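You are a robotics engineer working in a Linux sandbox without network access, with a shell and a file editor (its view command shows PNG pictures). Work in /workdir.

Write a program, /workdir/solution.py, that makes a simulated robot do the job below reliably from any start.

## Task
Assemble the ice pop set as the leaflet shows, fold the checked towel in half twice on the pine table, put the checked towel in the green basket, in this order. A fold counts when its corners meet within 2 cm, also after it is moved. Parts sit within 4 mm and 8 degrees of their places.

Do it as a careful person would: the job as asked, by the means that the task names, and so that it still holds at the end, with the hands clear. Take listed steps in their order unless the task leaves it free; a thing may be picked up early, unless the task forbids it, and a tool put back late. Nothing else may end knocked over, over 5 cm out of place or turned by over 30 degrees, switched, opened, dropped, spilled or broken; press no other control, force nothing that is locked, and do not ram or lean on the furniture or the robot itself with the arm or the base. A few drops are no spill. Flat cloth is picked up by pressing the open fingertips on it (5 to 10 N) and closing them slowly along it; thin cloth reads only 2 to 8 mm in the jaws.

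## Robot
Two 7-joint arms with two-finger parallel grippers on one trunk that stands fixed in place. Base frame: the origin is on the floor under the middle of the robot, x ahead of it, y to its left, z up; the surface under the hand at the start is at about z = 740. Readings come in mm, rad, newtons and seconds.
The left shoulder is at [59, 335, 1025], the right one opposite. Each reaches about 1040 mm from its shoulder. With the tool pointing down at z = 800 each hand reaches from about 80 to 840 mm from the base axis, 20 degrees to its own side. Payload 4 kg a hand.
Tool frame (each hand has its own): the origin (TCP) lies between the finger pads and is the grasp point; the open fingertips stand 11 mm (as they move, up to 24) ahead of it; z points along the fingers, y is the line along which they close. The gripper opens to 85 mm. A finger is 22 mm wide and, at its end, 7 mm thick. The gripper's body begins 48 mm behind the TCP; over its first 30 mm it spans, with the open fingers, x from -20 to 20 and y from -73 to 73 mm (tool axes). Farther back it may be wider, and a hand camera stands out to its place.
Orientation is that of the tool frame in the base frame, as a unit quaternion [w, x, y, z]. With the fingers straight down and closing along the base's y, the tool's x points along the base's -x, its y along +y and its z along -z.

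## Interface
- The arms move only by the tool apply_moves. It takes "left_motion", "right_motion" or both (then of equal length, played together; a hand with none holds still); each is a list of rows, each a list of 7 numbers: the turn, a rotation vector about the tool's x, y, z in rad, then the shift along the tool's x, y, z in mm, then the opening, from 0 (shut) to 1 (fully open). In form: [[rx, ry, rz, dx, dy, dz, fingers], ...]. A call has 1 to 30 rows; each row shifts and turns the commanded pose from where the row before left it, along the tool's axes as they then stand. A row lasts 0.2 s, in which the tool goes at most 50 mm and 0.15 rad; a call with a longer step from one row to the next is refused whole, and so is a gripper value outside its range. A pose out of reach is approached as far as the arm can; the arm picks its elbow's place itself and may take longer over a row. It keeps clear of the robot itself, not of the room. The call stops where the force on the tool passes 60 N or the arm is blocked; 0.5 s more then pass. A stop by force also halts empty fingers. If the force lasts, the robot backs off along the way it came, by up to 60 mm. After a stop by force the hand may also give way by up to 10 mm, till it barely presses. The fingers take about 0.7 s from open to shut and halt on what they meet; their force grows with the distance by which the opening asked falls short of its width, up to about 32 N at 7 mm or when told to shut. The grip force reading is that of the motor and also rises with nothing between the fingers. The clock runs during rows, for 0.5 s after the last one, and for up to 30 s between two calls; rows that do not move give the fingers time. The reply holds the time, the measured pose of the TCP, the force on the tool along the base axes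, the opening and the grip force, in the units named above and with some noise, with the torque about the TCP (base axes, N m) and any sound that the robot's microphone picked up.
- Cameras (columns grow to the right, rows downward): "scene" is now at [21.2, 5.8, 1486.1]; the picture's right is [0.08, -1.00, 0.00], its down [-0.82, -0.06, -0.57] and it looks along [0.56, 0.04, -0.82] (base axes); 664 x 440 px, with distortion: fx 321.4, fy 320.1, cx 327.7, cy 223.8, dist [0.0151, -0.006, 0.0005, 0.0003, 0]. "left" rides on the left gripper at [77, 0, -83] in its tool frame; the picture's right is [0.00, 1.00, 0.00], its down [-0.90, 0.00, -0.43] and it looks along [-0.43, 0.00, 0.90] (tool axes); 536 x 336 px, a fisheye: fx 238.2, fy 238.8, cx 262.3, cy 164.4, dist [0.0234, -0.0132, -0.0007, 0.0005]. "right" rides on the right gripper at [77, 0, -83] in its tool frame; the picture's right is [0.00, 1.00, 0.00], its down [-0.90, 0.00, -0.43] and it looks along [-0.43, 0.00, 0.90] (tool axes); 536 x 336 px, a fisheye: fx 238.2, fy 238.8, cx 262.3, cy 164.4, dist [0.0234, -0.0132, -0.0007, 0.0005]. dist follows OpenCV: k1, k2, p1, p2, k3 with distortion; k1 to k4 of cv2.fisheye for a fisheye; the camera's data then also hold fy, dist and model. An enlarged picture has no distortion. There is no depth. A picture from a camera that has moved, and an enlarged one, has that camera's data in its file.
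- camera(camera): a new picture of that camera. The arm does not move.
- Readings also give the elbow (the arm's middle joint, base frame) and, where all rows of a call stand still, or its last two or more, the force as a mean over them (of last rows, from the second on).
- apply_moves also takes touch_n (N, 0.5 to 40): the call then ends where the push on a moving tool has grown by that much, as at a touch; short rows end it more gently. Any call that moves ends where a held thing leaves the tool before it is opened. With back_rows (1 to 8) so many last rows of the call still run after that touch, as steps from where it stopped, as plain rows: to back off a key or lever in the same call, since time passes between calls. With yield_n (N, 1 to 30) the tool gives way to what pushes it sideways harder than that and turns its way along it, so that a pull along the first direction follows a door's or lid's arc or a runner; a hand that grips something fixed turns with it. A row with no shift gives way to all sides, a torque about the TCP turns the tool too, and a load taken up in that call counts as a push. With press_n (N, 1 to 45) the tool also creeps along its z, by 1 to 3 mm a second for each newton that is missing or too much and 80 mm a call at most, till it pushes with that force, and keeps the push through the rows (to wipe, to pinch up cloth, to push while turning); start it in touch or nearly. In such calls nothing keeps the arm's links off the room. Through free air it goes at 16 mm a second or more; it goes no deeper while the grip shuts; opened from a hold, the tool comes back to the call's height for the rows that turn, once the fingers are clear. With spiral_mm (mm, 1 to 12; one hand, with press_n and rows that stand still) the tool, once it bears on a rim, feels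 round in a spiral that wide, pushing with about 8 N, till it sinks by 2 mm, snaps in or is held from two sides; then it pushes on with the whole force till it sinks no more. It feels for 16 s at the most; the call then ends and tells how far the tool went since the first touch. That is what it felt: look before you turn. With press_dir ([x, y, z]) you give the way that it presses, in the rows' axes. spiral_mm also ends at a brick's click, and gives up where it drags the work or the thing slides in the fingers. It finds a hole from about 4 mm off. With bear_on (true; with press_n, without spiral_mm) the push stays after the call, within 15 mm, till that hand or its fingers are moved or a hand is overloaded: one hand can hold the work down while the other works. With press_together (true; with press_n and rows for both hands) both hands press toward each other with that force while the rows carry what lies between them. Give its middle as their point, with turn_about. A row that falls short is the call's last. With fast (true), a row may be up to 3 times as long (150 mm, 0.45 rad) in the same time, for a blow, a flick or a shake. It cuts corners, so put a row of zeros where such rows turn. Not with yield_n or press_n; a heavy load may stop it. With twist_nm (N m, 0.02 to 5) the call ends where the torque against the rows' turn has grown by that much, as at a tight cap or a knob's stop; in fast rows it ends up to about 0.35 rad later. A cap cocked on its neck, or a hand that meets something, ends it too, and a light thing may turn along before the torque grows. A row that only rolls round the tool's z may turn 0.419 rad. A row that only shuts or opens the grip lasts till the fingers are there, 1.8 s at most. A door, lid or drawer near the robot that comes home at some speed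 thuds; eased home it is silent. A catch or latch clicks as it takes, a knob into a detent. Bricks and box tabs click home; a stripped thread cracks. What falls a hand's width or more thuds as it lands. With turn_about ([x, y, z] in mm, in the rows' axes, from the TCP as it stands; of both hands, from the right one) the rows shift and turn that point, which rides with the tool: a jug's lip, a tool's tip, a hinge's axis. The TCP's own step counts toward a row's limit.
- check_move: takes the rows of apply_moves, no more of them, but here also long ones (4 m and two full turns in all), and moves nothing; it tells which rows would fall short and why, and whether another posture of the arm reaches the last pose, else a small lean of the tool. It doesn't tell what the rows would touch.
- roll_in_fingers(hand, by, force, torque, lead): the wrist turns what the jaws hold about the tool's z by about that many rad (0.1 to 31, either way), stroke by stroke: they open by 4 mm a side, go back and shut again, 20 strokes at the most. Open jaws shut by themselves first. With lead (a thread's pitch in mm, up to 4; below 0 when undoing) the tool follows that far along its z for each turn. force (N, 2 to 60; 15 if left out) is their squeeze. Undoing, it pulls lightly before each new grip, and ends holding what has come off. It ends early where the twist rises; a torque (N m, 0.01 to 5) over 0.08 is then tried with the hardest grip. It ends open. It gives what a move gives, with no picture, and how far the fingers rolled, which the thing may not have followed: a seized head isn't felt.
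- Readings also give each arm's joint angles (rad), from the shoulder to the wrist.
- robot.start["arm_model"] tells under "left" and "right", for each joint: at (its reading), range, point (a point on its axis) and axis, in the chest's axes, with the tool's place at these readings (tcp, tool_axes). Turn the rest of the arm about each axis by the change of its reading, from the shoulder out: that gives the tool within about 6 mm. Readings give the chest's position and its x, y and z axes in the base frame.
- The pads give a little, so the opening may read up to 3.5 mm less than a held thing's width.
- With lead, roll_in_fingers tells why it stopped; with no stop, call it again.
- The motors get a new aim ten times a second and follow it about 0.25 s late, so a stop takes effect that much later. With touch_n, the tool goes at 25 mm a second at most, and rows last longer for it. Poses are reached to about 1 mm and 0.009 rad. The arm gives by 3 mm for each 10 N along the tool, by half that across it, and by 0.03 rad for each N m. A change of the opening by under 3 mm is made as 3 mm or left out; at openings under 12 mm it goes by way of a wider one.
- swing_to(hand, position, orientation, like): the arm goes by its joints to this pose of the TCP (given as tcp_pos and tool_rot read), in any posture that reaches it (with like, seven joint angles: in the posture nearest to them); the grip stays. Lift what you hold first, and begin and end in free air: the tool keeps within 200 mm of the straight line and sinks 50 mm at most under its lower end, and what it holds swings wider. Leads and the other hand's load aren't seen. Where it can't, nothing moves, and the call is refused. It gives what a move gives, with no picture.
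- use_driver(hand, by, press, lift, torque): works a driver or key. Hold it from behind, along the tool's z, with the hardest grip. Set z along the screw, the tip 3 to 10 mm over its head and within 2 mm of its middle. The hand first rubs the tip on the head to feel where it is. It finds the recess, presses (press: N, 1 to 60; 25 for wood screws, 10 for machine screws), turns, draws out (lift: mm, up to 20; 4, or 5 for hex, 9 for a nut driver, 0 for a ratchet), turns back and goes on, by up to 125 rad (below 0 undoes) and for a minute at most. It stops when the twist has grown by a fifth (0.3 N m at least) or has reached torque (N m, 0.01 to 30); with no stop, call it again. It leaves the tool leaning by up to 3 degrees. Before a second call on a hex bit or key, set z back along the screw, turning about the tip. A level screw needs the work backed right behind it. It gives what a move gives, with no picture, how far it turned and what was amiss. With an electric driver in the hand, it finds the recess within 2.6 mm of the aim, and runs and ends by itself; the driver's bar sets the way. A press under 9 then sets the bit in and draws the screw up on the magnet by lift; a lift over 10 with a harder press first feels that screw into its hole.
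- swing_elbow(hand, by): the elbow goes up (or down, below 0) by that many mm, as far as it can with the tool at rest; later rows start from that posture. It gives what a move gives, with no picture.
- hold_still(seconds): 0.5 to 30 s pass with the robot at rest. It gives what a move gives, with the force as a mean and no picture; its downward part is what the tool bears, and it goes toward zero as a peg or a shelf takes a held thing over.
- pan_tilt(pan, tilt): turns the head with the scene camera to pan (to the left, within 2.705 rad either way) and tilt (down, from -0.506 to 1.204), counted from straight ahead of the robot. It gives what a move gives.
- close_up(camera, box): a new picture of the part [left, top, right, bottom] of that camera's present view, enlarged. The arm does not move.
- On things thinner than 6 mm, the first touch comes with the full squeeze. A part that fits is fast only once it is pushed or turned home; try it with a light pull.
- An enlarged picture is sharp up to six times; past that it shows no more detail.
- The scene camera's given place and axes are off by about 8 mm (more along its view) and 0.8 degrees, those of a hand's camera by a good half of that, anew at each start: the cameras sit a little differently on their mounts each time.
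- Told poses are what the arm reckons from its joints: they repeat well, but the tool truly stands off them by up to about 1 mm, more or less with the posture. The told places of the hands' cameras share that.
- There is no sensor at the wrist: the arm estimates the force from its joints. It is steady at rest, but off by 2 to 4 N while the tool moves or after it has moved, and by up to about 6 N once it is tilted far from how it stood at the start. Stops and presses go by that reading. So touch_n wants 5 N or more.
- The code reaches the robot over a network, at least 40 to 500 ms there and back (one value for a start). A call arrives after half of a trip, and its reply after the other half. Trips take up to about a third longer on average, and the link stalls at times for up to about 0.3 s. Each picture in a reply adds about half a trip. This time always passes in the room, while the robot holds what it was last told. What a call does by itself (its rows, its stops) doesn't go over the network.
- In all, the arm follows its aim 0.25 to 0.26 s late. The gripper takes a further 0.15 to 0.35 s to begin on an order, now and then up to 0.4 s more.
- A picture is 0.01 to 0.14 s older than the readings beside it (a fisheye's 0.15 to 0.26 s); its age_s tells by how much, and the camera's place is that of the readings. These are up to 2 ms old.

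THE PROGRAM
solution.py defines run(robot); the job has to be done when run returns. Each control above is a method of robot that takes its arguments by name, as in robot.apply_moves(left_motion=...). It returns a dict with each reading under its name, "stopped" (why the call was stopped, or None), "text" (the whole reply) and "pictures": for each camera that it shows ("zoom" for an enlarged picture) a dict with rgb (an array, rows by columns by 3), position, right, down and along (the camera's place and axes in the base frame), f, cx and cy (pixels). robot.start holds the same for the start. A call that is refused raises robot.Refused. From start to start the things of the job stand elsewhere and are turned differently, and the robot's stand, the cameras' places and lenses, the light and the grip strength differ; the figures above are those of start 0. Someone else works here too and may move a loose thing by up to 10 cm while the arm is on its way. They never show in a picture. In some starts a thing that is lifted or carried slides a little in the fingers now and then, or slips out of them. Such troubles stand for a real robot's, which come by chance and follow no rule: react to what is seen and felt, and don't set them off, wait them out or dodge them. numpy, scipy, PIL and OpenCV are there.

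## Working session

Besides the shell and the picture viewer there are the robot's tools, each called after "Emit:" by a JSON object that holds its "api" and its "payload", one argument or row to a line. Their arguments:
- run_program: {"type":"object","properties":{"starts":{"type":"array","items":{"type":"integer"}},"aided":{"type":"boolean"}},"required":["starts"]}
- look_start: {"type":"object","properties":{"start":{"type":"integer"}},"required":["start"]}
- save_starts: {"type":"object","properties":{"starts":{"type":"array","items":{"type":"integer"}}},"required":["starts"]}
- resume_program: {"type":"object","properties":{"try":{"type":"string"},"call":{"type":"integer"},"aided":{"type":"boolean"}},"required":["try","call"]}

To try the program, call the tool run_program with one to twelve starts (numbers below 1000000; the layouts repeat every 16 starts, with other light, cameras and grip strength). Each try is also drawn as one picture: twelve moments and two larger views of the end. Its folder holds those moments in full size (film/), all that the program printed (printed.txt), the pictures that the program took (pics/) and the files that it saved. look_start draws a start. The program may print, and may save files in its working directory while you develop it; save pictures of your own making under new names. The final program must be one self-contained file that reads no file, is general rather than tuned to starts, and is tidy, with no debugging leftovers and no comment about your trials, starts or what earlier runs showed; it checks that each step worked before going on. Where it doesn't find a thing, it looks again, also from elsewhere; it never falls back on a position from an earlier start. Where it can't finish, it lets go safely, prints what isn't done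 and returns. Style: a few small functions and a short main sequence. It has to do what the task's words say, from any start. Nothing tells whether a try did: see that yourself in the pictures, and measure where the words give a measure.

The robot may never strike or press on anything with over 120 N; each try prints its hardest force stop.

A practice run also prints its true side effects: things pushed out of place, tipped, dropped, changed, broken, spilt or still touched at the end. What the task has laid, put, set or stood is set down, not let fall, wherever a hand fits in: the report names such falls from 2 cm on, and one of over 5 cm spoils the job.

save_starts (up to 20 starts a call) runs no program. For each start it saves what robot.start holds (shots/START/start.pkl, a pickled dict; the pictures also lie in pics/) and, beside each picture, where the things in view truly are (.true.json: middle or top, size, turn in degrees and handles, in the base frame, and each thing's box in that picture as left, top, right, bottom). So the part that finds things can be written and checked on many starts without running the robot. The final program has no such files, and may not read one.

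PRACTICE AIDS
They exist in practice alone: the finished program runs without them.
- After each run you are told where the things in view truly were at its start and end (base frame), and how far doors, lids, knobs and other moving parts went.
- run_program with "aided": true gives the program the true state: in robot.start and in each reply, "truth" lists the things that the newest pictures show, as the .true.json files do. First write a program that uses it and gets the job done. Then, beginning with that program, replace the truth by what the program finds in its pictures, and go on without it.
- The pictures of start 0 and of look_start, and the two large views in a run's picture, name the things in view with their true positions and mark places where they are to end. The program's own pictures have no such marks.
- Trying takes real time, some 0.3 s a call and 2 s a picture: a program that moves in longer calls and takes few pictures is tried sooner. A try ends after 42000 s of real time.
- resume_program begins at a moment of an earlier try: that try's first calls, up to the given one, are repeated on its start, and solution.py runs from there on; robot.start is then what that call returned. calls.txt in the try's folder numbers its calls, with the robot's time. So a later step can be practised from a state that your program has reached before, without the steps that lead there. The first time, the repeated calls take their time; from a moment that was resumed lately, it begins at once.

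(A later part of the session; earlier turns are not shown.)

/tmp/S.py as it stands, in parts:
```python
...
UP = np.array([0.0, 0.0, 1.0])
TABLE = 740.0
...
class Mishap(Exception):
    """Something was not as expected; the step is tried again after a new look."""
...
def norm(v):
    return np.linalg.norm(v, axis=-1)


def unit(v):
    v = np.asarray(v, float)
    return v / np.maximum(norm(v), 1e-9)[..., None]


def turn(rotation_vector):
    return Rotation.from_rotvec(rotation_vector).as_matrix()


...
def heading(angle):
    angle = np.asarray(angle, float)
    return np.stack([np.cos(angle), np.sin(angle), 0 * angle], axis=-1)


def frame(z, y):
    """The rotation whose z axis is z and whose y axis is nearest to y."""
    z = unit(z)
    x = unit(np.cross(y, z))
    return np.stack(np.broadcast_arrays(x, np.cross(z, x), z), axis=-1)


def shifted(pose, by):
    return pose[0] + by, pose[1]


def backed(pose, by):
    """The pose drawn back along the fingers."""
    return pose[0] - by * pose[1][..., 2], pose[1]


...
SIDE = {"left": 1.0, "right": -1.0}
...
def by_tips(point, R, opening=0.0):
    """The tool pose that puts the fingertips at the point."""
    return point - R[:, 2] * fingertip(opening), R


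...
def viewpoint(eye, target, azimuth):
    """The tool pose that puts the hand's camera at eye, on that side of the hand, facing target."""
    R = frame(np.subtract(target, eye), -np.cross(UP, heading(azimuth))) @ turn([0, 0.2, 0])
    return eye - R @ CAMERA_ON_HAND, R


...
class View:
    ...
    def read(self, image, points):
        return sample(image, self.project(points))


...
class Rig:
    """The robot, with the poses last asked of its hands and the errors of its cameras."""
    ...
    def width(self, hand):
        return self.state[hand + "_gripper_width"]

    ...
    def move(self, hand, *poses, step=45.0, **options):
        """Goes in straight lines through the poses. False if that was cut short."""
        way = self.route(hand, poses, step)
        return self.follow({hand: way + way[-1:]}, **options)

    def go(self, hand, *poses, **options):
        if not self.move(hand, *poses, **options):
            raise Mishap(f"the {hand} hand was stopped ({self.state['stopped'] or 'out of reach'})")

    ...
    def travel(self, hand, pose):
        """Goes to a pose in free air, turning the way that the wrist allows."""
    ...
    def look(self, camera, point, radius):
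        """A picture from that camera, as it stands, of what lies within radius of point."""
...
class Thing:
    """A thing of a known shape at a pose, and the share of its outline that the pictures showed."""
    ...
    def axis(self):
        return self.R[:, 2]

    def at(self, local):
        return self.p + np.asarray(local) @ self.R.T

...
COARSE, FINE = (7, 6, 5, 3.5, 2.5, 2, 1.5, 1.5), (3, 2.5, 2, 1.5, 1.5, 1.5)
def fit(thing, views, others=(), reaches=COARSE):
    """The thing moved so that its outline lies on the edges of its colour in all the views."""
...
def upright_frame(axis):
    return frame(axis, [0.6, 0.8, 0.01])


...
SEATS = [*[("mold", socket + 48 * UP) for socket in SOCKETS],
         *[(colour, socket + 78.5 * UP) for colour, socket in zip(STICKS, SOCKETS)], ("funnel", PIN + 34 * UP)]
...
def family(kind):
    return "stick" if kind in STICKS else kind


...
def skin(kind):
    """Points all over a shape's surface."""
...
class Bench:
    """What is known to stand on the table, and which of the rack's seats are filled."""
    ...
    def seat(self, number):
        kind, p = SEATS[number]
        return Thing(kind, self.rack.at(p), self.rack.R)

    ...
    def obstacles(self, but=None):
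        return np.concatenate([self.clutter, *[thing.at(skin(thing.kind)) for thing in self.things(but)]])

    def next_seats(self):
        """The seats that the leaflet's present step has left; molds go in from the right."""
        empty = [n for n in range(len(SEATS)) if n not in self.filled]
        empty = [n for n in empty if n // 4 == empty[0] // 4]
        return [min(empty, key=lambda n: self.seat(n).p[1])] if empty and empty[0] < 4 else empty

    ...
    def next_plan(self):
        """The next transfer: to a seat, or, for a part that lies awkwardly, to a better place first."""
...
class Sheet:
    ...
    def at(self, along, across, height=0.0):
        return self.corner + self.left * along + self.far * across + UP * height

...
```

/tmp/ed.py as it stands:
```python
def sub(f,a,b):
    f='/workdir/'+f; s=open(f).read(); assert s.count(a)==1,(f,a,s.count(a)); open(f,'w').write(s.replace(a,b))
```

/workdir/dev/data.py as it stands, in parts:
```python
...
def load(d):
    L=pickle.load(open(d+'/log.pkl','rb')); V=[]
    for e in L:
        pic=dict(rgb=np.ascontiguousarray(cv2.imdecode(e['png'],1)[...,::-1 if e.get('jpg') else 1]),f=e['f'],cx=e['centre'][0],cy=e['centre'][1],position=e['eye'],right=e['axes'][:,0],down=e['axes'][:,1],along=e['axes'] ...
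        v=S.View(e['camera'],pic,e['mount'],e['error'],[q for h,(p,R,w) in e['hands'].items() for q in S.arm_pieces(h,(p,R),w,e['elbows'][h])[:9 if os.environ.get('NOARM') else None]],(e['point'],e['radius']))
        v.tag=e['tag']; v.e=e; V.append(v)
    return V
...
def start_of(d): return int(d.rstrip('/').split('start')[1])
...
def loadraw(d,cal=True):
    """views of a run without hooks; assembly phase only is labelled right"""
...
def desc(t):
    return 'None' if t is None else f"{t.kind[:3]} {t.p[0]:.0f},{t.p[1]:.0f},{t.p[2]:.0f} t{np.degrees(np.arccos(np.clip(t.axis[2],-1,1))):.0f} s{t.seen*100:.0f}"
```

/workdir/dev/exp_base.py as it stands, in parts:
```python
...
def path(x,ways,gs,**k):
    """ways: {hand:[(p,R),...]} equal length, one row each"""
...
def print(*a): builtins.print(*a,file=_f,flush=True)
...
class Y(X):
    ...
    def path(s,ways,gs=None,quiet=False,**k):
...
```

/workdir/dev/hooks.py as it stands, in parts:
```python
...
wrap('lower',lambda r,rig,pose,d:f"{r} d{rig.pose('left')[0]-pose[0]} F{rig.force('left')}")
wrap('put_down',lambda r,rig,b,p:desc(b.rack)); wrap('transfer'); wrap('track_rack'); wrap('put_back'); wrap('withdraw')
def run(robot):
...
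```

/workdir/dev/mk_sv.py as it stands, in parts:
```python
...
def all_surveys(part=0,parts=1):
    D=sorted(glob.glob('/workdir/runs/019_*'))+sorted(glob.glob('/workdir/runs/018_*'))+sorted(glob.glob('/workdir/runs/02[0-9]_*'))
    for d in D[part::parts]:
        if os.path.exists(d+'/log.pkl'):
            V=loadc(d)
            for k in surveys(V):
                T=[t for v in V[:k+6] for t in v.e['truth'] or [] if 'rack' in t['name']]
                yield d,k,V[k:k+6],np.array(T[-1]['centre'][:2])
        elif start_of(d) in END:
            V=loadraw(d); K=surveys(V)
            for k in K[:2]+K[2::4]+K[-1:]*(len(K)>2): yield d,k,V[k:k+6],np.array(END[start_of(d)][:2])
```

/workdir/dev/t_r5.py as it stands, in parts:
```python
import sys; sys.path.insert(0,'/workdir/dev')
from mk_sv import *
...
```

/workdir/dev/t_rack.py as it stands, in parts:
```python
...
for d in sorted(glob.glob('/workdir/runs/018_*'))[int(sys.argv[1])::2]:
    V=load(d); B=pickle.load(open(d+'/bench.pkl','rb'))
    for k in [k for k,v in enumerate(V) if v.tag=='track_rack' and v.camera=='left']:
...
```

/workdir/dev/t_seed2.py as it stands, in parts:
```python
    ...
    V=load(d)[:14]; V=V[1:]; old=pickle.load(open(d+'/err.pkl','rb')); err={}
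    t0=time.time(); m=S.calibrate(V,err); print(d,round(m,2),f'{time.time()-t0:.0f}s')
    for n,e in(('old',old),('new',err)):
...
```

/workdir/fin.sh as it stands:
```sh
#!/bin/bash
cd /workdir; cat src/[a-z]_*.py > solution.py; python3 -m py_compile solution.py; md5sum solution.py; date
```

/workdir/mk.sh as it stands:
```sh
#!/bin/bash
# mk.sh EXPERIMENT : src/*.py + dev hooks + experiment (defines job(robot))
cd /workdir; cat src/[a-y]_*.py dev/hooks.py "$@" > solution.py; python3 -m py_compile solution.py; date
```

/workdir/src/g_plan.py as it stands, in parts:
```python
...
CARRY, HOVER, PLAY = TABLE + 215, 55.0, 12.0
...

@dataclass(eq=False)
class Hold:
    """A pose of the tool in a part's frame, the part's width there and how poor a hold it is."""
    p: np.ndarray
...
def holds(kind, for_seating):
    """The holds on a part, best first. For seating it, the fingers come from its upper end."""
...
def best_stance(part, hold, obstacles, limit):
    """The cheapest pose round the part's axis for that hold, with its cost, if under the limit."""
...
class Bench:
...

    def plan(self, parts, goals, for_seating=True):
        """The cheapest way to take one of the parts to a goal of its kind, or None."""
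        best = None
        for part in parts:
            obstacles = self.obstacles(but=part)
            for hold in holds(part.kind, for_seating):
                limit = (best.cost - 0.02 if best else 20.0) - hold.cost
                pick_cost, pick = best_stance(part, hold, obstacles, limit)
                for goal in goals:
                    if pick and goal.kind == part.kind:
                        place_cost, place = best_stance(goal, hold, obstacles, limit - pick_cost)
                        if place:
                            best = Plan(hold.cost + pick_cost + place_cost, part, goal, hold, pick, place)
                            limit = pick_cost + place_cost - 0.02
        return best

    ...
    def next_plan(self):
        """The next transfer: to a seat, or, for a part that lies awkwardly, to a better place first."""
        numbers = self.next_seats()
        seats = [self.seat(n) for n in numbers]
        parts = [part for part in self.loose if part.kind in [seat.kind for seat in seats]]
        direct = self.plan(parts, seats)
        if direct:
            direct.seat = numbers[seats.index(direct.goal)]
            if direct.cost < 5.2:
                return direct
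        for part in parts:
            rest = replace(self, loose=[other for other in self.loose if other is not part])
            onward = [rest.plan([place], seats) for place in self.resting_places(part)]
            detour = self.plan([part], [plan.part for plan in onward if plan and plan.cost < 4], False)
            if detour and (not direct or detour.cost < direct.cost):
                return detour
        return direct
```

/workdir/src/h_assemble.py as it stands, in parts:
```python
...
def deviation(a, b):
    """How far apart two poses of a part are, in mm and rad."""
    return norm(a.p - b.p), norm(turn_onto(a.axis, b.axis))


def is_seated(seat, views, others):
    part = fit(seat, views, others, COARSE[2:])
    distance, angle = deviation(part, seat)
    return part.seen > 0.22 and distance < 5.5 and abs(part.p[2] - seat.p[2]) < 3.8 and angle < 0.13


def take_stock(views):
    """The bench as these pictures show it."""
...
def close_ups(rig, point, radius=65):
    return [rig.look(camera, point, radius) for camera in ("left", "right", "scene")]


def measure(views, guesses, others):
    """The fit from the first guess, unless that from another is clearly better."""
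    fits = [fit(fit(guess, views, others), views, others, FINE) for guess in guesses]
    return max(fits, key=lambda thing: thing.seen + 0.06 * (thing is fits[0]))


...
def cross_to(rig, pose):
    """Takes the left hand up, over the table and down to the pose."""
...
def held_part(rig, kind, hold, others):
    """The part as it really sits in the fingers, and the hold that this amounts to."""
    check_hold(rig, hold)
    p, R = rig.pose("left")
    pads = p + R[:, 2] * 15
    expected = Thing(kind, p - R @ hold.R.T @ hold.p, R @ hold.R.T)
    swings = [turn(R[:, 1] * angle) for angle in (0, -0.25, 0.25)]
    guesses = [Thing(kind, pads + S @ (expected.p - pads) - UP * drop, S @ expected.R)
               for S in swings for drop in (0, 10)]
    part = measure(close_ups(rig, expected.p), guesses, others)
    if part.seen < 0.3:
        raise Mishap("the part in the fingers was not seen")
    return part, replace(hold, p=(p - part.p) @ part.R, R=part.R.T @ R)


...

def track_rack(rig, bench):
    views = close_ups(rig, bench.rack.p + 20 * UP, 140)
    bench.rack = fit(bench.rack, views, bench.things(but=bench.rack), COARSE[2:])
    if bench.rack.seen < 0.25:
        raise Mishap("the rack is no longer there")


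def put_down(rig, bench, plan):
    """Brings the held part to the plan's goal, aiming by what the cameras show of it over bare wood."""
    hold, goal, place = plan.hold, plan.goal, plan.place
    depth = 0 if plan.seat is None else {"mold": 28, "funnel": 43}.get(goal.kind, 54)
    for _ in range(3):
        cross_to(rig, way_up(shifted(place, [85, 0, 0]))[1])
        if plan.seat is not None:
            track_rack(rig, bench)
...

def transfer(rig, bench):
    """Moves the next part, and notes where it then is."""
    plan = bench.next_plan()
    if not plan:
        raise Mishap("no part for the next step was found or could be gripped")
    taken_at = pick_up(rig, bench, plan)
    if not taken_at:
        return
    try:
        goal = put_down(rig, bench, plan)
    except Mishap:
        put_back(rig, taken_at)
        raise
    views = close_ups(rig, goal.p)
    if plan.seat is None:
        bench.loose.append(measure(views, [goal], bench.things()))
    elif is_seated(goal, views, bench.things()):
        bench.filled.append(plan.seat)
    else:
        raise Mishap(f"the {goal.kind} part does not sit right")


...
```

View /workdir/pics/m.png

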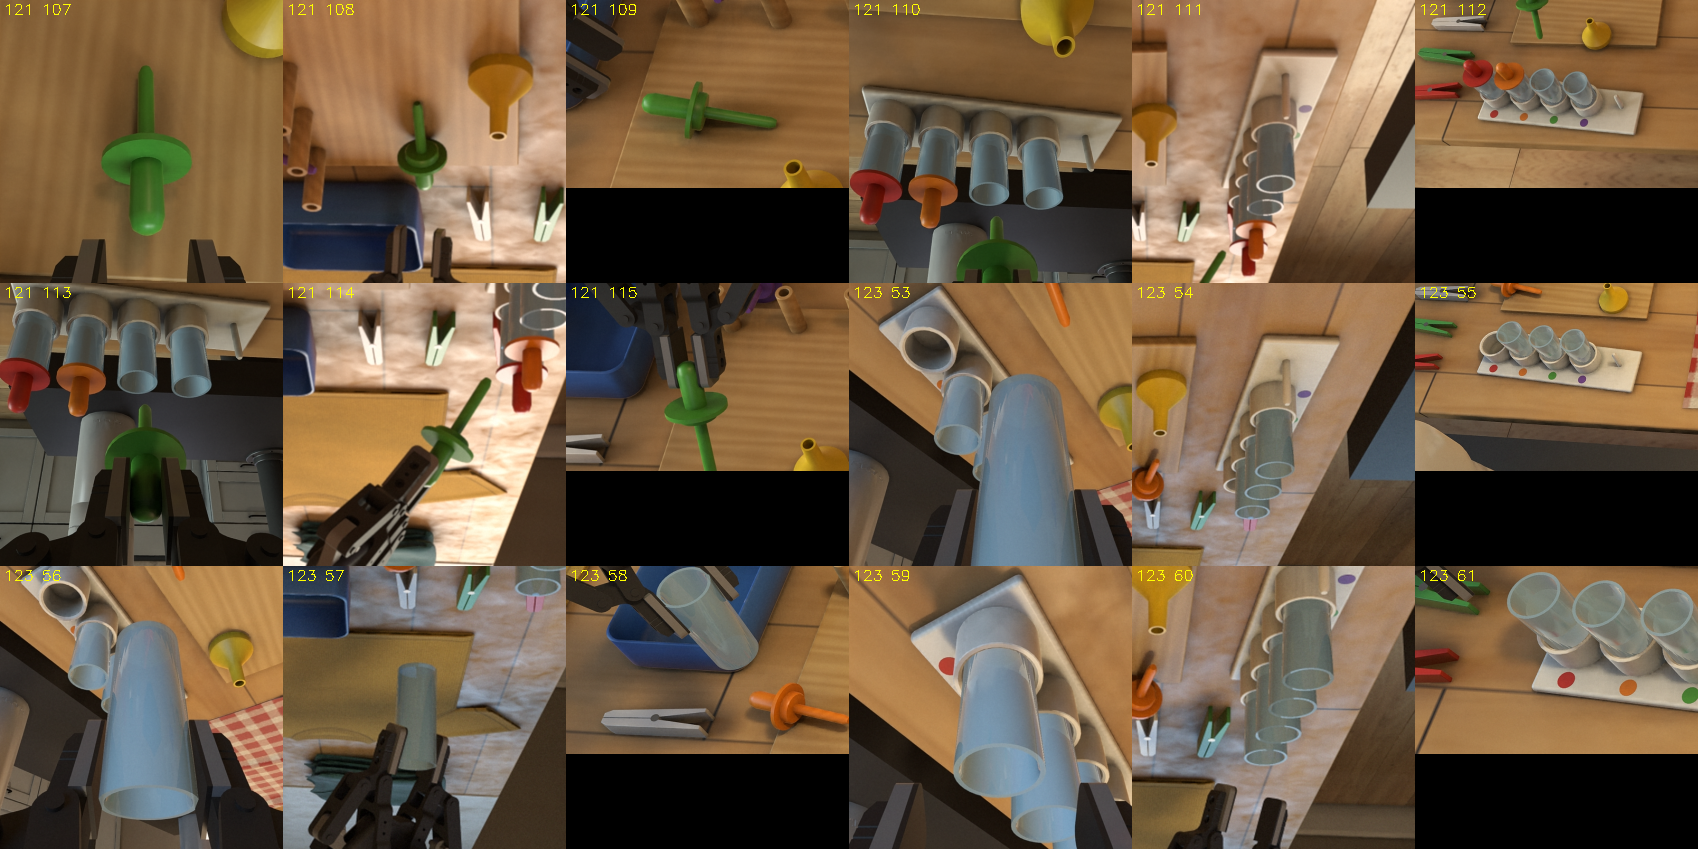

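```bash
cd /workdir && python3 - <<'EOF'
import sys; sys.path.insert(0,'/tmp')
from ed import sub
sub('src/h_assemble.py','''    distance, angle = deviation(part, seat)
    return part.seen > 0.22 and distance < 5.5 and abs(part.p[2] - seat.p[2]) < 3.8 and angle < 0.13
''','''    offset, angle = part.p - seat.p, deviation(part, seat)[1]
    return part.seen > 0.22 and norm(offset[:2]) < 5.5 and -6.5 < offset[2] < 3.8 and angle < 0.13
''')
sub('src/h_assemble.py','''    swings = [turn(R[:, 1] * angle) for angle in (0, -0.25, 0.25)]
    guesses = [Thing(kind, pads + S @ (expected.p - pads) - UP * drop, S @ expected.R)
               for S in swings for drop in (0, 10)]
    part = measure(close_ups(rig, expected.p), guesses, others)
    if part.seen < 0.3:
''','''
    def slid(*angles):
        return [Thing(kind, pads + S @ (expected.p - pads) - UP * drop, S @ expected.R)
                for S in turn(np.outer(angles, R[:, 1])) for drop in (0, 10)]

    part = measure(close_ups(rig, expected.p), slid(0, -0.25, 0.25), others)
    if part.seen < 0.4:
        part = measure(close_ups(rig, expected.p, 90), [part, *slid(*np.arange(-1.2, 1.3, 0.3))], others)
    if part.seen < 0.3:
''')
sub('src/h_assemble.py','''def track_rack(rig, bench):
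    views = close_ups(rig, bench.rack.p + 20 * UP, 140)
    bench.rack = fit(bench.rack, views, bench.things(but=bench.rack), COARSE[2:])
    if bench.rack.seen < 0.25:
        raise Mishap("the rack is no longer there")
''','''def track_rack(rig, bench):
    """Notes where the rack now stands. Where little of it shows, the left hand steps aside for another look."""
    def sighting():
        return fit(bench.rack, close_ups(rig, bench.rack.p + 20 * UP, 140), bench.things(but=bench.rack), COARSE[2:])

    rack, here = sighting(), rig.aim["left"]
    if rack.seen < 0.3:
        rig.travel("left", viewpoint(bench.rack.p + [120, 170, 350], bench.rack.p, np.pi / 2))
        rack = sighting()
        rig.travel("left", here)
    if rack.seen < 0.25:
        raise Mishap("the rack is no longer there")
    bench.rack = rack
''')
EOF
cat > dev/t_drop.py <<'EOF'
"""random dropped parts: is there a plan?"""
import sys,time; sys.path.insert(0,'/workdir/dev')
from data import *
def benches():
    out=[]
    for d in sorted(glob.glob('/workdir/runs/018_*')):
        n,things,filled,clutter=pickle.load(open(d+'/bench.pkl','rb'))[0]
        T=[S.Thing(*t) for t in things]; out.append((start_of(d),S.Bench(T[0],T[1],clutter.astype(float),T[2:],[])))
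    return out
def dropped(b0,rng):
    b=S.replace(b0,loose=list(b0.loose),filled=[])
    for step in range(rng.integers(9)):
        n=rng.choice(b.next_seats()); p=rng.choice([t for t in b.loose if t.kind==S.SEATS[n][0]]); b.loose.remove(p); b.filled.append(n)
    n=rng.choice(b.next_seats()); part=rng.choice([t for t in b.loose if t.kind==S.SEATS[n][0]]); b.loose.remove(part)
    for t in [t for t in b.loose if t.kind in [S.SEATS[m][0] for m in b.next_seats()]][:0]: b.loose.remove(t)
    obs=b.obstacles(); tree=S.KDTree(obs); fam=S.family(part.kind)
    tilt,h={'mold':(1.55,16),'stick':(rng.choice([1.36,2.07]),0),'funnel':(rng.choice([1.19,0],p=[.7,.3]),0)}[fam]
    for _ in range(200):
        c=part.p+(b.seat(n).p+[85,0,0]-part.p)*rng.uniform(0,1)+rng.normal(0,45,3); yaw=rng.uniform(0,2*np.pi)
        R=S.upright_frame(S.heading(yaw)*np.sin(tilt)+S.UP*np.cos(tilt)); sk=S.skin(part.kind)@R.T
        l=(c-b.board.p)@b.board.R; on=abs(l[0])<115 and abs(l[1])<90
        c[2]=S.TABLE+10*on-sk[:,2].min()+.5
        free=lambda c:tree.query((sk+c)[(sk+c)[:,2]>S.TABLE+10*on+4][::3])[0].min()>2.5
        if not free(c): continue
        if tilt:
            dirn=S.heading(yaw+rng.choice([-1,1])*np.pi/2)
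            for s in range(int(rng.exponential(80 if fam=='mold' else 20)/2)):
                c2=c+2*dirn; l=(c2-b.board.p)@b.board.R
                if on and not(abs(l[0])<120 and abs(l[1])<95):
                    on=False; c3=c2+12*dirn-10*S.UP
                    if not free(c3): on=True; c=c2; break
                    c2=c3
                if not free(c2): break
                c=c2
        if c[0]<b.board.p[0]-245: continue
        t=S.Thing(part.kind,c,R,1); b.loose.append(t); return b,t,n
def solo(b,t,n):
    """the dropped part is the last one of its step"""
    b=S.replace(b,loose=list(b.loose),filled=list(b.filled))
    rest=[m for m in range(9) if m//4==n//4 and m not in b.filled]
    keep=n if n>=4 else max(rest,key=lambda m:b.seat(m).p[1])
    for m in rest:
        if m!=keep: b.loose.remove([u for u in b.loose if u.kind==S.SEATS[m][0] and u is not t][0]); b.filled.append(m)
    return b
if __name__=='__main__':
    rng=np.random.default_rng(int(sys.argv[1])); B=benches(); bad=[]; cnt={}
    for i in range(int(sys.argv[2])):
        s,b0=B[i%len(B)]; b,t,n=dropped(b0,rng); b=solo(b,t,n); t0=time.time(); p=b.next_plan()
        k=(S.family(t.kind),'none' if p is None else 'direct' if p.seat is not None else 'detour'); cnt[k]=cnt.get(k,0)+1
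        if p is None:
            bad.append((s,[(u.kind,u.p,u.R,u.seen) for u in [b.rack,b.board,*b.loose]],b.filled,b.clutter))
            print(s,desc(t),'rack',((t.p-b.rack.p)@b.rack.R)[:2].round(),'board',(t.p-b.board.p)[:2].round(),f'{time.time()-t0:.0f}s',flush=True)
    print(sorted(cnt.items())); pickle.dump(bad,open(f'/tmp/bad{sys.argv[1]}.pkl','wb'))
EOF
(timeout 560 python3 dev/t_drop.py 0 120 > /tmp/a.txt 2>&1 &  timeout 560 python3 dev/t_drop.py 1 120 > /tmp/b.txt 2>&1; wait); cat /tmp/a.txt /tmp/b.txt
```

```text
98 mol 558,90,767 t89 s100 rack [ 31. 156.] board [-43. -79.] 13s
108 mol 354,334,757 t89 s100 rack [-32.  51.] board [-145.   15.] 11s
103 mol 378,294,757 t89 s100 rack [ 9. 52.] board [-121.  -25.] 12s
[(('funnel', 'direct'), 13), (('mold', 'detour'), 24), (('mold', 'direct'), 28), (('mold', 'none'), 3), (('stick', 'detour'), 30), (('stick', 'direct'), 22)]
103 mol 731,165,757 t89 s100 rack [146. 402.] board [ 232. -154.] 6s
[(('funnel', 'direct'), 19), (('mold', 'detour'), 31), (('mold', 'direct'), 19), (('mold', 'none'), 1), (('stick', 'detour'), 29), (('stick', 'direct'), 21)]
```

```bash
cd /workdir && python3 - <<'EOF'
import sys; sys.path.insert(0,'/tmp')
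from ed import sub
sub('src/g_plan.py','''@dataclass
class Bench:
''','''def pushing_stance(part, shift, obstacles):
    """The pose for shut fingers behind a lying part from which they can push it by shift, or None."""
    low = np.append(part.p[:2], part.at(skin(part.kind))[:, 2].min() + 13)
    behind = Thing(part.kind, low - unit(shift) * (skin(part.kind)[:, 2].max() + 19), upright_frame(shift))
    passed = np.concatenate([obstacles[norm(obstacles - part.p) < 330] - shift * t for t in np.linspace(0, 1, 6)])
    best = 20.0, None
    for tilt in np.radians([90, 75, 60, 45]):
        for R in frame([np.sin(tilt), 0, np.cos(tilt)], [0, 1, 0]) @ turn(np.outer(np.arange(4) * np.pi / 2, UP)):
            best = min(best, best_stance(behind, Hold(*by_tips(0 * UP, R), 0, 0), passed, best[0]), key=lambda b: b[0])
    return best[1]


@dataclass
class Bench:
''')
sub('src/g_plan.py','''    def plan(self, parts, goals, for_seating=True):''','''    def next_parts(self):
        return [part for part in self.loose if part.kind in [SEATS[n][0] for n in self.next_seats()]]

    def plan(self, parts, goals, for_seating=True):''')
sub('src/g_plan.py','''        numbers = self.next_seats()
        seats = [self.seat(n) for n in numbers]
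        parts = [part for part in self.loose if part.kind in [seat.kind for seat in seats]]
''','''        numbers, parts = self.next_seats(), self.next_parts()
        seats = [self.seat(n) for n in numbers]
''')
open('src/g_plan.py','a').write('''
    def next_push(self):
        """A pose and a shift for the fingers that slide a lying part lengthwise out of a tight spot, or None."""
        for part in self.next_parts():
            obstacles, core = self.obstacles(but=part), part.at(skin(part.kind) * [0.7, 0.7, 1])
            anything, tall = KDTree(obstacles), KDTree(obstacles[obstacles[:, 2] > TABLE + 13])
            shifts = np.outer([-120, -90, -60, -30, 30, 60, 90, 120], unit(part.axis * [1, 1, 0]))
            for shift in sorted(shifts, key=lambda s: 0.04 * norm(s) - min(tall.query(core + s)[0].min(), 25)):
                free = all(anything.query(core + shift * t)[0].min() > 2 for t in np.linspace(0.2, 1, 9))
                on_table = part.p[0] + shift[0] > min(part.p[0] - 10, self.rack.p[0])
                pose = abs(part.axis[2]) < 0.6 and free and on_table and pushing_stance(part, shift, obstacles)
                if pose:
                    return pose, shift
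        return None
''')
sub('src/h_assemble.py','''def transfer(rig, bench):
    """Moves the next part, and notes where it then is."""
    plan = bench.next_plan()
    if not plan:
        raise Mishap("no part for the next step was found or could be gripped")
''','''def push_clear(rig, pose, shift):
    rig.opening["left"] = 0.0
    cross_to(rig, backed(pose, HOVER))
    rig.go("left", pose, touch_n=8)
    rig.move("left", shifted(pose, shift), touch_n=10)
    behind = shifted(rig.aim["left"], -8 * unit(shift))
    rig.go("left", behind, backed(behind, HOVER), step=20)


def transfer(rig, bench):
    """Moves the next part, and notes where it then is."""
    plan = bench.next_plan()
    if not plan:
        push = bench.next_push()
        if push:
            push_clear(rig, *push)
        raise Mishap("the next part lay in a tight spot" if push else "the next part was not found or is out of reach")
''')
EOF
cat > dev/t_push.py <<'EOF'
import sys,time; sys.path.insert(0,'/workdir/dev')
from data import *
B=[]
for f in glob.glob('/tmp/bad?.pkl'):
    for s,things,filled,clutter in pickle.load(open(f,'rb')):
        T=[S.Thing(*t) for t in things]; B.append(S.Bench(T[0],T[1],clutter,T[2:],filled))
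V=loadraw('runs/019_start112'); B.append(S.take_stock(V[59:65]))
for b in B:
    t0=time.time(); r=b.next_push(); part=b.next_parts()[0]; print(desc(part),part.axis,end=' ')
    if r:
        pose,shift=r; part.p=part.p+shift*(1-8/S.norm(shift)); t1=time.time()-t0; p=b.next_plan()
        print('shift',shift.round(),'z',pose[1][:,2],'y',pose[1][:,1],'tip',pose[0]+pose[1][:,2]*23.8,f'{t1:.0f}s ->',p and (p.seat,round(p.cost,1)))
    else: print('no push')
EOF
python3 dev/t_push.py; grep -n "close_up" runs/019_start112/calls.txt | sed -n '58,67p'
```

```text
mol 731,165,757 t89 s100 [ 0.31 -0.95  0.02] no push
mol 558,90,767 t89 s100 [-0.4   0.92  0.02] shift [-36.  82.   0.] z [-0.11 -0.05 -0.99] y [ 0.4  -0.92 -0.  ] tip [581.55  36.37 763.53] 1s -> (0, np.float64(3.2))
mol 354,334,757 t89 s100 [-0.09  1.    0.02] shift [  3. -30.  -0.] z [-0.24 -0.02 -0.97] y [ 0.09 -1.    0.  ] tip [348.47 392.54 753.53] 0s -> None
mol 378,294,757 t89 s100 [-0.01 -1.    0.02] shift [  -2. -120.    0.] z [-0.24  0.   -0.97] y [ 0.97 -0.01 -0.24] tip [378.84 352.74 753.53] 2s -> (0, np.float64(2.9))
mol 392,315,760 t93 s80 [-0.05  1.   -0.05] shift [   6. -120.    0.] z [-0.11 -0.01 -0.99] y [ 0.05 -1.    0.  ] tip [389.14 374.14 754.81] 2s -> (None, np.float64(0.3))
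149:149 275.7 s close_up
150:150 276.3 s close_up
156:156 296.4 s close_up
159:159 300.5 s close_up
160:160 301.1 s close_up
163:163 306.1 s close_up
166:166 311.2 s close_up
169:169 315.1 s close_up
172:172 351.7 s close_up
175:175 355.8 s close_up
```

```bash
cd /workdir && python3 - <<'EOF'
import sys; sys.path.insert(0,'/tmp')
s=open('src/g_plan.py').read()
i=s.index('    def next_push(self):')
s=s[:i]+'''    def next_push(self):
        """A pose and a shift for the fingers that slide a lying part lengthwise to where a grip fits, or None."""
        for part in [part for part in self.next_parts() if abs(part.axis[2]) < 0.6]:
            obstacles, core = self.obstacles(but=part), part.at(skin(part.kind) * [0.7, 0.7, 1])
            nearest = KDTree(obstacles).query
            for shift in np.outer([90, -90, 130, -130, 50, -50], unit(part.axis * [1, 1, 0])):
                pushed = replace(part, p=part.p + shift - 8 * unit(shift))
                free = all(nearest(core + shift * t)[0].min() > 2 for t in np.linspace(0.2, 1, 9))
                on_table = pushed.p[0] > min(part.p[0] - 10, self.rack.p[0])
                pose = free and on_table and pushing_stance(part, shift, obstacles)
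                if pose and any(best_stance(pushed, hold, obstacles, 4)[1] for hold in holds(part.kind, False)):
                    return pose, shift
        return None
'''
open('src/g_plan.py','w').write(s)
EOF
python3 dev/t_push.py; sed -n '128,150p' runs/019_start112/calls.txt
```

```text
mol 731,165,757 t89 s100 [ 0.31 -0.95  0.02] no push
mol 558,90,767 t89 s100 [-0.4   0.92  0.02] shift [-36.  82.   0.] z [-0.11 -0.05 -0.99] y [ 0.4  -0.92 -0.  ] tip [581.55  36.37 763.53] 1s -> (0, np.float64(3.2))
mol 354,334,757 t89 s100 [-0.09  1.    0.02] shift [-8. 90.  0.] z [-0.24 -0.02 -0.97] y [ 0.09 -1.   -0.  ] tip [359.06 274.96 753.53] 0s -> (0, np.float64(3.1))
mol 378,294,757 t89 s100 [-0.01 -1.    0.02] shift [ -1. -90.   0.] z [-0.37  0.   -0.93] y [ 0.93 -0.01 -0.37] tip [378.84 352.74 753.53] 4s -> (0, np.float64(3.9))
mol 392,315,760 t93 s80 [-0.05  1.   -0.05] shift [  4. -90.   0.] z [-0.11 -0.01 -0.99] y [ 0.05 -1.    0.  ] tip [389.14 374.14 754.81] 13s -> (None, np.float64(0.5))
128 246.8 s close_up
129 247.3 s close_up
130 247.9 s close_up
131 249.5 s apply_moves
132 252.0 s apply_moves
133 254.1 s apply_moves
134 256.0 s apply_moves
135 257.9 s apply_moves
136 258.3 s check_move
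137 262.6 s apply_moves
138 262.9 s close_up
139 263.6 s close_up
140 264.1 s close_up
141 264.7 s close_up
142 265.4 s close_up
143 266.0 s close_up
144 268.7 s apply_moves
145 271.3 s apply_moves
146 273.0 s apply_moves
147 274.6 s apply_moves
148 275.1 s close_up
149 275.7 s close_up
150 276.3 s close_up
```

```bash
cd /workdir; cat dev/s2.py; sed -i "s/wrap('put_back');/wrap('put_back'); wrap('push_clear',lambda r,rig,p,s:f'{p[0]} {s} {rig.pose(\"left\")[0]}');/" dev/hooks.py; ./mk.sh dev/s2.py
```

```text
def job(robot):
    rig=Rig(robot)
    assemble(rig)
    cross_to(rig,viewpoint(np.array([520.,560,1170]),PARTS_AREA,1.57)); rig.look('scene',PARTS_AREA,300)
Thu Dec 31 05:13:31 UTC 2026
```

Emit:
{"api": "resume_program", "payload": {
  "try": "019_start112",
  "call": 147,
  "aided": true
}}

```text
start 112: the program ran to its end; ended at 281 s after 4 calls; force stops 0; side effects: none; picture: runs/020_start112/film.png
truly, at the start (base frame, mm): ice pop rack middle [349.0, 328.0, 765.0], turned -87.0 degrees; ice pop mold middle [440.0, 379.0, 790.0], turned 166.0 degrees; red pop stick middle [599.0, 382.0, 784.0], turned -156.0 degrees; ice pop mold middle [541.0, 519.0, 781.0], turned 151.0 degrees; orange pop stick middle [619.0, 504.0, 784.0], turned -91.0 degrees; ice pop mold middle [565.0, 309.0, 790.0], turned -104.0 degrees; green pop stick middle [642.0, 214.0, 784.0], turned 94.0 degrees; ice pop mold middle [572.0, 192.0, 756.0], turned 174.0 degrees; purple pop stick middle [404.0, 508.0, 784.0], turned -136.0 degrees; small yellow funnel middle [485.0, 279.0, 776.0], turned -14.0 degrees; checked towel middle [419.0, -76.0, 741.0], its own corners [[246.0, 158.0, 741.0], [285.0, -331.0, 744.0], [591.0, -312.0, 741.0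], [560.0, 180.0, 741.0]], 98% lying open; pine table top [660.0, 555.0, 740.0], turned 90.0 degrees; towel basket top [848.0, 31.0, 744.0], turned -93.0 degrees; blue tub middle [555.0, 596.0, 762.0], turned -90.0 degrees; drying board middle [500.0, 370.0, 771.0], turned -90.0 degrees; white clothespin middle [430.0, 595.0, 748.0], turned -87.0 degrees
truly, at the end (base frame, mm): ice pop rack middle [349.0, 328.0, 765.0], turned -87.0 degrees; ice pop mold middle [356.0, 287.0, 788.0], turned 130.0 degrees; red pop stick middle [599.0, 382.0, 784.0], turned -156.0 degrees; ice pop mold middle [393.0, 316.0, 760.0], turned 174.0 degrees; orange pop stick middle [619.0, 504.0, 784.0], turned -91.0 degrees; ice pop mold middle [355.0, 333.0, 788.0], turned -109.0 degrees; green pop stick middle [642.0, 214.0, 784.0], turned 94.0 degrees; ice pop mold middle [352.0, 379.0, 788.0], turned 110.0 degrees; purple pop stick middle [404.0, 508.0, 784.0], turned -136.0 degrees; small yellow funnel middle [524.0, 264.0, 776.0], turned -15.0 degrees; checked towel middle [419.0, -76.0, 741.0], its own corners [[246.0, 158.0, 741.0], [285.0, -331.0, 744.0], [591.0, -312.0, 741.0], [560.0, 180.0, 741.0]], 98% lying open; pine table top [660.0, 555.0, 740.0], turned 90.0 degrees; towel basket top [848.0, 31.0, 744.0], turned -93.0 degrees; drying board middle [500.0, 370.0, 771.0], turned -90.0 degrees
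EXC
```

```bash
cd /workdir && cat runs/020_start112/out.txt | tail -20
```

```text
    ~~~~~~~~^^^^^
  File "solution.py", line 1243, in assemble
    views = first_survey(rig)
  File "solution.py", line 1699, in g
    try: r=f(*a,**k)
           ~^^^^^^^^
  File "solution.py", line 1030, in first_survey
    look_from(rig, "left", *varied(PARTS_EYES, attempt)[0], PARTS_AREA, 400)
    ~~~~~~~~~^^^^^^^^^^^^^^^^^^^^^^^^^^^^^^^^^^^^^^^^^^^^^^^^^^^^^^^^^^^^^^^
  File "solution.py", line 1009, in look_from
    return rig.look(hand, target, radius)
           ~~~~~~~~^^^^^^^^^^^^^^^^^^^^^^
  File "solution.py", line 1683, in _l
    v=_look(self,camera,point,radius)
  File "solution.py", line 296, in look
    lens = self.lens[camera]
           ~~~~~~~~~^^^^^^^^
KeyError: 'left'

END 281.1
```

```bash
cd /workdir && cat >> dev/hooks.py <<'EOF'
_init=Rig.__init__
def _i(self,robot):
    _init(self,robot)
    for c in ('left','right','scene'):
        if c not in self.lens: self.lens[c]=robot.camera(camera=c)['pictures'][c]; self.error[c]=np.zeros(6)
    for h in SIDE: self.opening[h]=min(self.width(h),85.)
Rig.__init__=_i
EOF
./mk.sh dev/s2.py
```

```text
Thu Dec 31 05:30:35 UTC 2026
```

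Emit:
{"api": "resume_program", "payload": {
  "try": "019_start112",
  "call": 147,
  "aided": true
}}

```text
start 112: the program ran to its end; ended at 732 s after 276 calls; force stops 0; side effects: none; picture: runs/021_start112/film.png
truly, at the start (base frame, mm): ice pop rack middle [349.0, 328.0, 765.0], turned -87.0 degrees; ice pop mold middle [440.0, 379.0, 790.0], turned 166.0 degrees; red pop stick middle [599.0, 382.0, 784.0], turned -156.0 degrees; ice pop mold middle [541.0, 519.0, 781.0], turned 151.0 degrees; orange pop stick middle [619.0, 504.0, 784.0], turned -91.0 degrees; ice pop mold middle [565.0, 309.0, 790.0], turned -104.0 degrees; green pop stick middle [642.0, 214.0, 784.0], turned 94.0 degrees; ice pop mold middle [572.0, 192.0, 756.0], turned 174.0 degrees; purple pop stick middle [404.0, 508.0, 784.0], turned -136.0 degrees; small yellow funnel middle [485.0, 279.0, 776.0], turned -14.0 degrees; checked towel middle [419.0, -76.0, 741.0], its own corners [[246.0, 158.0, 741.0], [285.0, -331.0, 744.0], [591.0, -312.0, 741.0], [560.0, 180.0, 741.0]], 98% lying open; pine table top [660.0, 555.0, 740.0], turned 90.0 degrees; towel basket top [848.0, 31.0, 744.0], turned -93.0 degrees; blue tub middle [555.0, 596.0, 762.0], turned -90.0 degrees; drying board middle [500.0, 370.0, 771.0], turned -90.0 degrees; white clothespin middle [430.0, 595.0, 748.0], turned -87.0 degrees
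truly, at the end (base frame, mm): ice pop rack middle [346.0, 331.0, 765.0], turned -87.0 degrees; ice pop mold middle [354.0, 290.0, 788.0], turned 132.0 degrees; red pop stick middle [347.0, 428.0, 818.0], turned -102.0 degrees; ice pop mold middle [347.0, 427.0, 788.0], turned 152.0 degrees; orange pop stick middle [349.0, 383.0, 818.0], turned -118.0 degrees; ice pop mold middle [352.0, 336.0, 788.0], turned -110.0 degrees; green pop stick middle [352.0, 336.0, 818.0], turned 45.0 degrees; ice pop mold middle [349.0, 382.0, 788.0], turned 111.0 degrees; purple pop stick middle [355.0, 290.0, 818.0], turned 174.0 degrees; small yellow funnel middle [357.0, 239.0, 774.0], turned 41.0 degrees; checked towel middle [419.0, -76.0, 741.0], its own corners [[246.0, 158.0, 741.0], [285.0, -331.0, 744.0], [591.0, -312.0, 741.0], [560.0, 180.0, 741.0]], 98% lying open; pine table top [660.0, 555.0, 740.0], turned 90.0 degrees; towel basket top [848.0, 31.0, 744.0], turned -93.0 degrees; drying board middle [501.0, 371.0, 771.0], turned -90.0 degrees; blue tub middle [555.0, 596.0, 762.0], turned -90.0 degrees; white clothespin middle [430.0, 595.0, 748.0], turned -87.0 degrees
Looking again: the next part lay in a tight spot
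```

```bash
cd /workdir; cut -c1-190 runs/021_start112/out.txt | head -60
```

```text
336 #14 calibrate 0.27
336 #14 is_seated True mol 356,288,789 t1 s50 e-0.5,0.9,1.4 T0 dev 1.4
336 #14 is_seated True mol 355,334,789 t0 s48 e-0.3,0.7,1.3 T0 dev 1.9
336 #14 is_seated True mol 352,381,790 t1 s53 e-0.3,1.5,1.6 T0 dev 1.9
336 #14 take_stock filled [3, 2, 1] rac 348,330,740 t0 s54 e-1.3,1.6,0.5 T0 | red 599,383,784 t1 s79 e-0.3,1.2,0.4 T0 | ora 619,505,785 t1 s69 e-0.4,0.5,0.8 T0 | gre 642,215,784 t0 s84 e0.1,
384 #14 push_clear [397.75 256.85 777.36] [ -6.65 129.83  -0.  ] [397.5 378.3 831.7]
384 !! MISHAP in transfer the next part lay in a tight spot
413 #20 is_seated True mol 353,290,790 t1 s59 e-0.6,0.3,1.5 T0 dev 1.8
413 #20 is_seated True mol 352,337,790 t0 s49 e-0.5,1.1,1.5 T0 dev 2.2
413 #20 is_seated True mol 349,384,790 t1 s45 e0.0,1.6,1.6 T0 dev 2.5
413 #20 take_stock filled [3, 2, 1] rac 344,333,740 t0 s56 e-1.6,1.6,0.5 T0 | red 600,383,784 t1 s80 e0.4,1.4,0.5 T0 | ora 618,504,785 t1 s68 e-0.6,0.2,1.4 T0 | gre 642,215,784 t0 s83 e0.1,1
447 #23 measure mol 388,438,757 t89 s63 e-0.5,0.2,0.6 T89 63/54
456 #23 pick_up True mold seat None c3.3 5>8 w31:31.2 g24.4
461 #26 measure mol 567,399,936 t87 s71 e-0.5,0.2,-0.1 T88 71/71/71/71/71/71
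461 #26 held_part slid [-1.52  0.16  0.85] [ 0.  2. -0.]
467 #26 lower True d[-0.42  0.6  -2.83] F[-0.8  1.8  5.1]
471 #26 put_down rac 344,333,740 t0 s56 e-1.6,1.6,0.5 T0
471 #29 measure mol 485,401,766 t89 s70 e-0.1,0.7,0.3 T89 70
481 #32 measure mol 485,401,766 t90 s64 e-0.2,0.7,0.4 T89 64/55
490 #32 pick_up True mold seat 0 c2.6 29>60 w33:32.8 g24.0
497 #38 measure mol 429,428,924 t2 s68 e-0.4,-0.5,0.5 T3 68/68/68/68/68/67
497 #38 held_part slid [ 0.52  1.15 -0.67] [ 0.  2. -1.]
506 #38 lower True d[-0.73 -0.71  0.19] F[1.5 0.3 3.9]
509 #38 put_down rac 346,332,740 t0 s58 e-0.3,1.5,0.5 T0
509 #41 is_seated True mol 347,428,788 t1 s52 e-0.5,0.6,0.2 T0 dev 1.1
518 #44 measure ora 618,504,785 t0 s72 e-0.9,-0.2,0.7 T0 72
528 #44 pick_up True orange seat 5 c0.3 11>12 w14:14.4 g33.5
532 #50 measure ora 433,383,913 t0 s79 e-0.8,-0.2,0.7 T0 79/79/79/79/79/79
532 #50 held_part slid [ 0.34  0.11 -0.32] [ 0. -0. -0.]
542 #50 lower True d[-0.55  0.08 -0.7 ] F[ 0.4 -0.2  2.7]
545 #50 put_down rac 345,333,740 t0 s45 e-0.7,1.6,0.5 T0
545 #53 is_seated True ora 349,383,819 t0 s62 e-0.2,-0.1,0.9 T0 dev 0.4
554 #56 measure red 600,383,785 t0 s73 e-0.1,0.9,0.6 T0 73
563 #56 pick_up True red seat 4 c0.4 1>0 w14:14.4 g29.6
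568 #62 measure red 431,429,914 t1 s76 e-1.0,0.5,0.7 T0 76/56/76/43/76/76
568 #62 held_part slid [ 1.27  0.05 -1.79] [ 0.  1. -0.]
578 #62 lower True d[-0.25  0.17 -0.25] F[-0.4  0.2  2.9]
581 #62 put_down rac 346,332,740 t0 s43 e0.1,1.2,0.5 T0
581 #65 is_seated True red 347,428,819 t0 s65 e-0.5,-0.2,0.9 T0 dev 0.7
590 #68 measure gre 642,215,785 t0 s79 e-0.5,0.7,0.8 T0 79
599 #68 pick_up True green seat 6 c0.4 12>12 w14:14.4 g29.6
605 #74 measure gre 436,336,914 t0 s70 e-0.8,0.2,0.0 T0 70/63/70/66/70/45
605 #74 held_part slid [ 0.39  0.53 -2.33] [ 0.  0. -0.]
614 #74 lower True d[-1.07 -0.48 -0.91] F[0.  0.5 4.3]
618 #74 put_down rac 346,333,740 t0 s44 e0.1,1.7,0.5 T0
618 #77 is_seated True gre 351,337,819 t1 s66 e-0.7,0.6,0.7 T0 dev 0.6
627 #80 measure pur 403,509,785 t0 s68 e-0.8,0.9,1.0 T0 68
636 #80 pick_up True purple seat 7 c0.3 11>12 w14:14.4 g29.9
641 #86 measure pur 438,291,913 t1 s69 e-1.0,0.9,0.6 T1 69/34/69/64/69/42
641 #86 held_part slid [ 0.06  0.49 -1.74] [ 0.  1. -0.]
651 #86 lower True d[-1.32 -0.27 -1.6 ] F[-0.5  0.3  0.6]
654 #86 put_down rac 346,333,740 t0 s43 e0.1,1.6,0.5 T0
654 #89 is_seated True pur 354,291,818 t1 s64 e-0.7,0.7,0.5 T0 dev 0.3
663 #92 measure fun 524,263,777 t3 s60 e-1.2,-1.8,0.7 T0 60
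672 #92 pick_up True funnel seat 8 c0.4 12>12 w12:13.7 g36.3
678 #98 measure fun 439,245,925 t4 s70 e-0.8,1.0,-0.5 T3 70/70/70/31/70/70
678 #98 held_part slid [ 5.2   1.74 -2.2 ] [2. 3. 1.]
687 #98 lower True d[-1.59 -0.17 -1.76] F[-1.9  2.5  4.8]
691 #98 put_down rac 346,332,740 t0 s59 e-0.1,1.4,0.5 T0
691 #101 is_seated True fun 356,239,775 t0 s73 e-0.9,-0.1,0.5 T0 dev 2.1
```

```bash
cd /workdir && ./fin.sh && python3 dev/lint.py && cp solution.py dev/final_022.py
```

```text
4b374a03f6c42e1936080ae891008c2a  solution.py
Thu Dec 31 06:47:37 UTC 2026
unused top ['run']
best_matches unused {'score'}
long lines []
```

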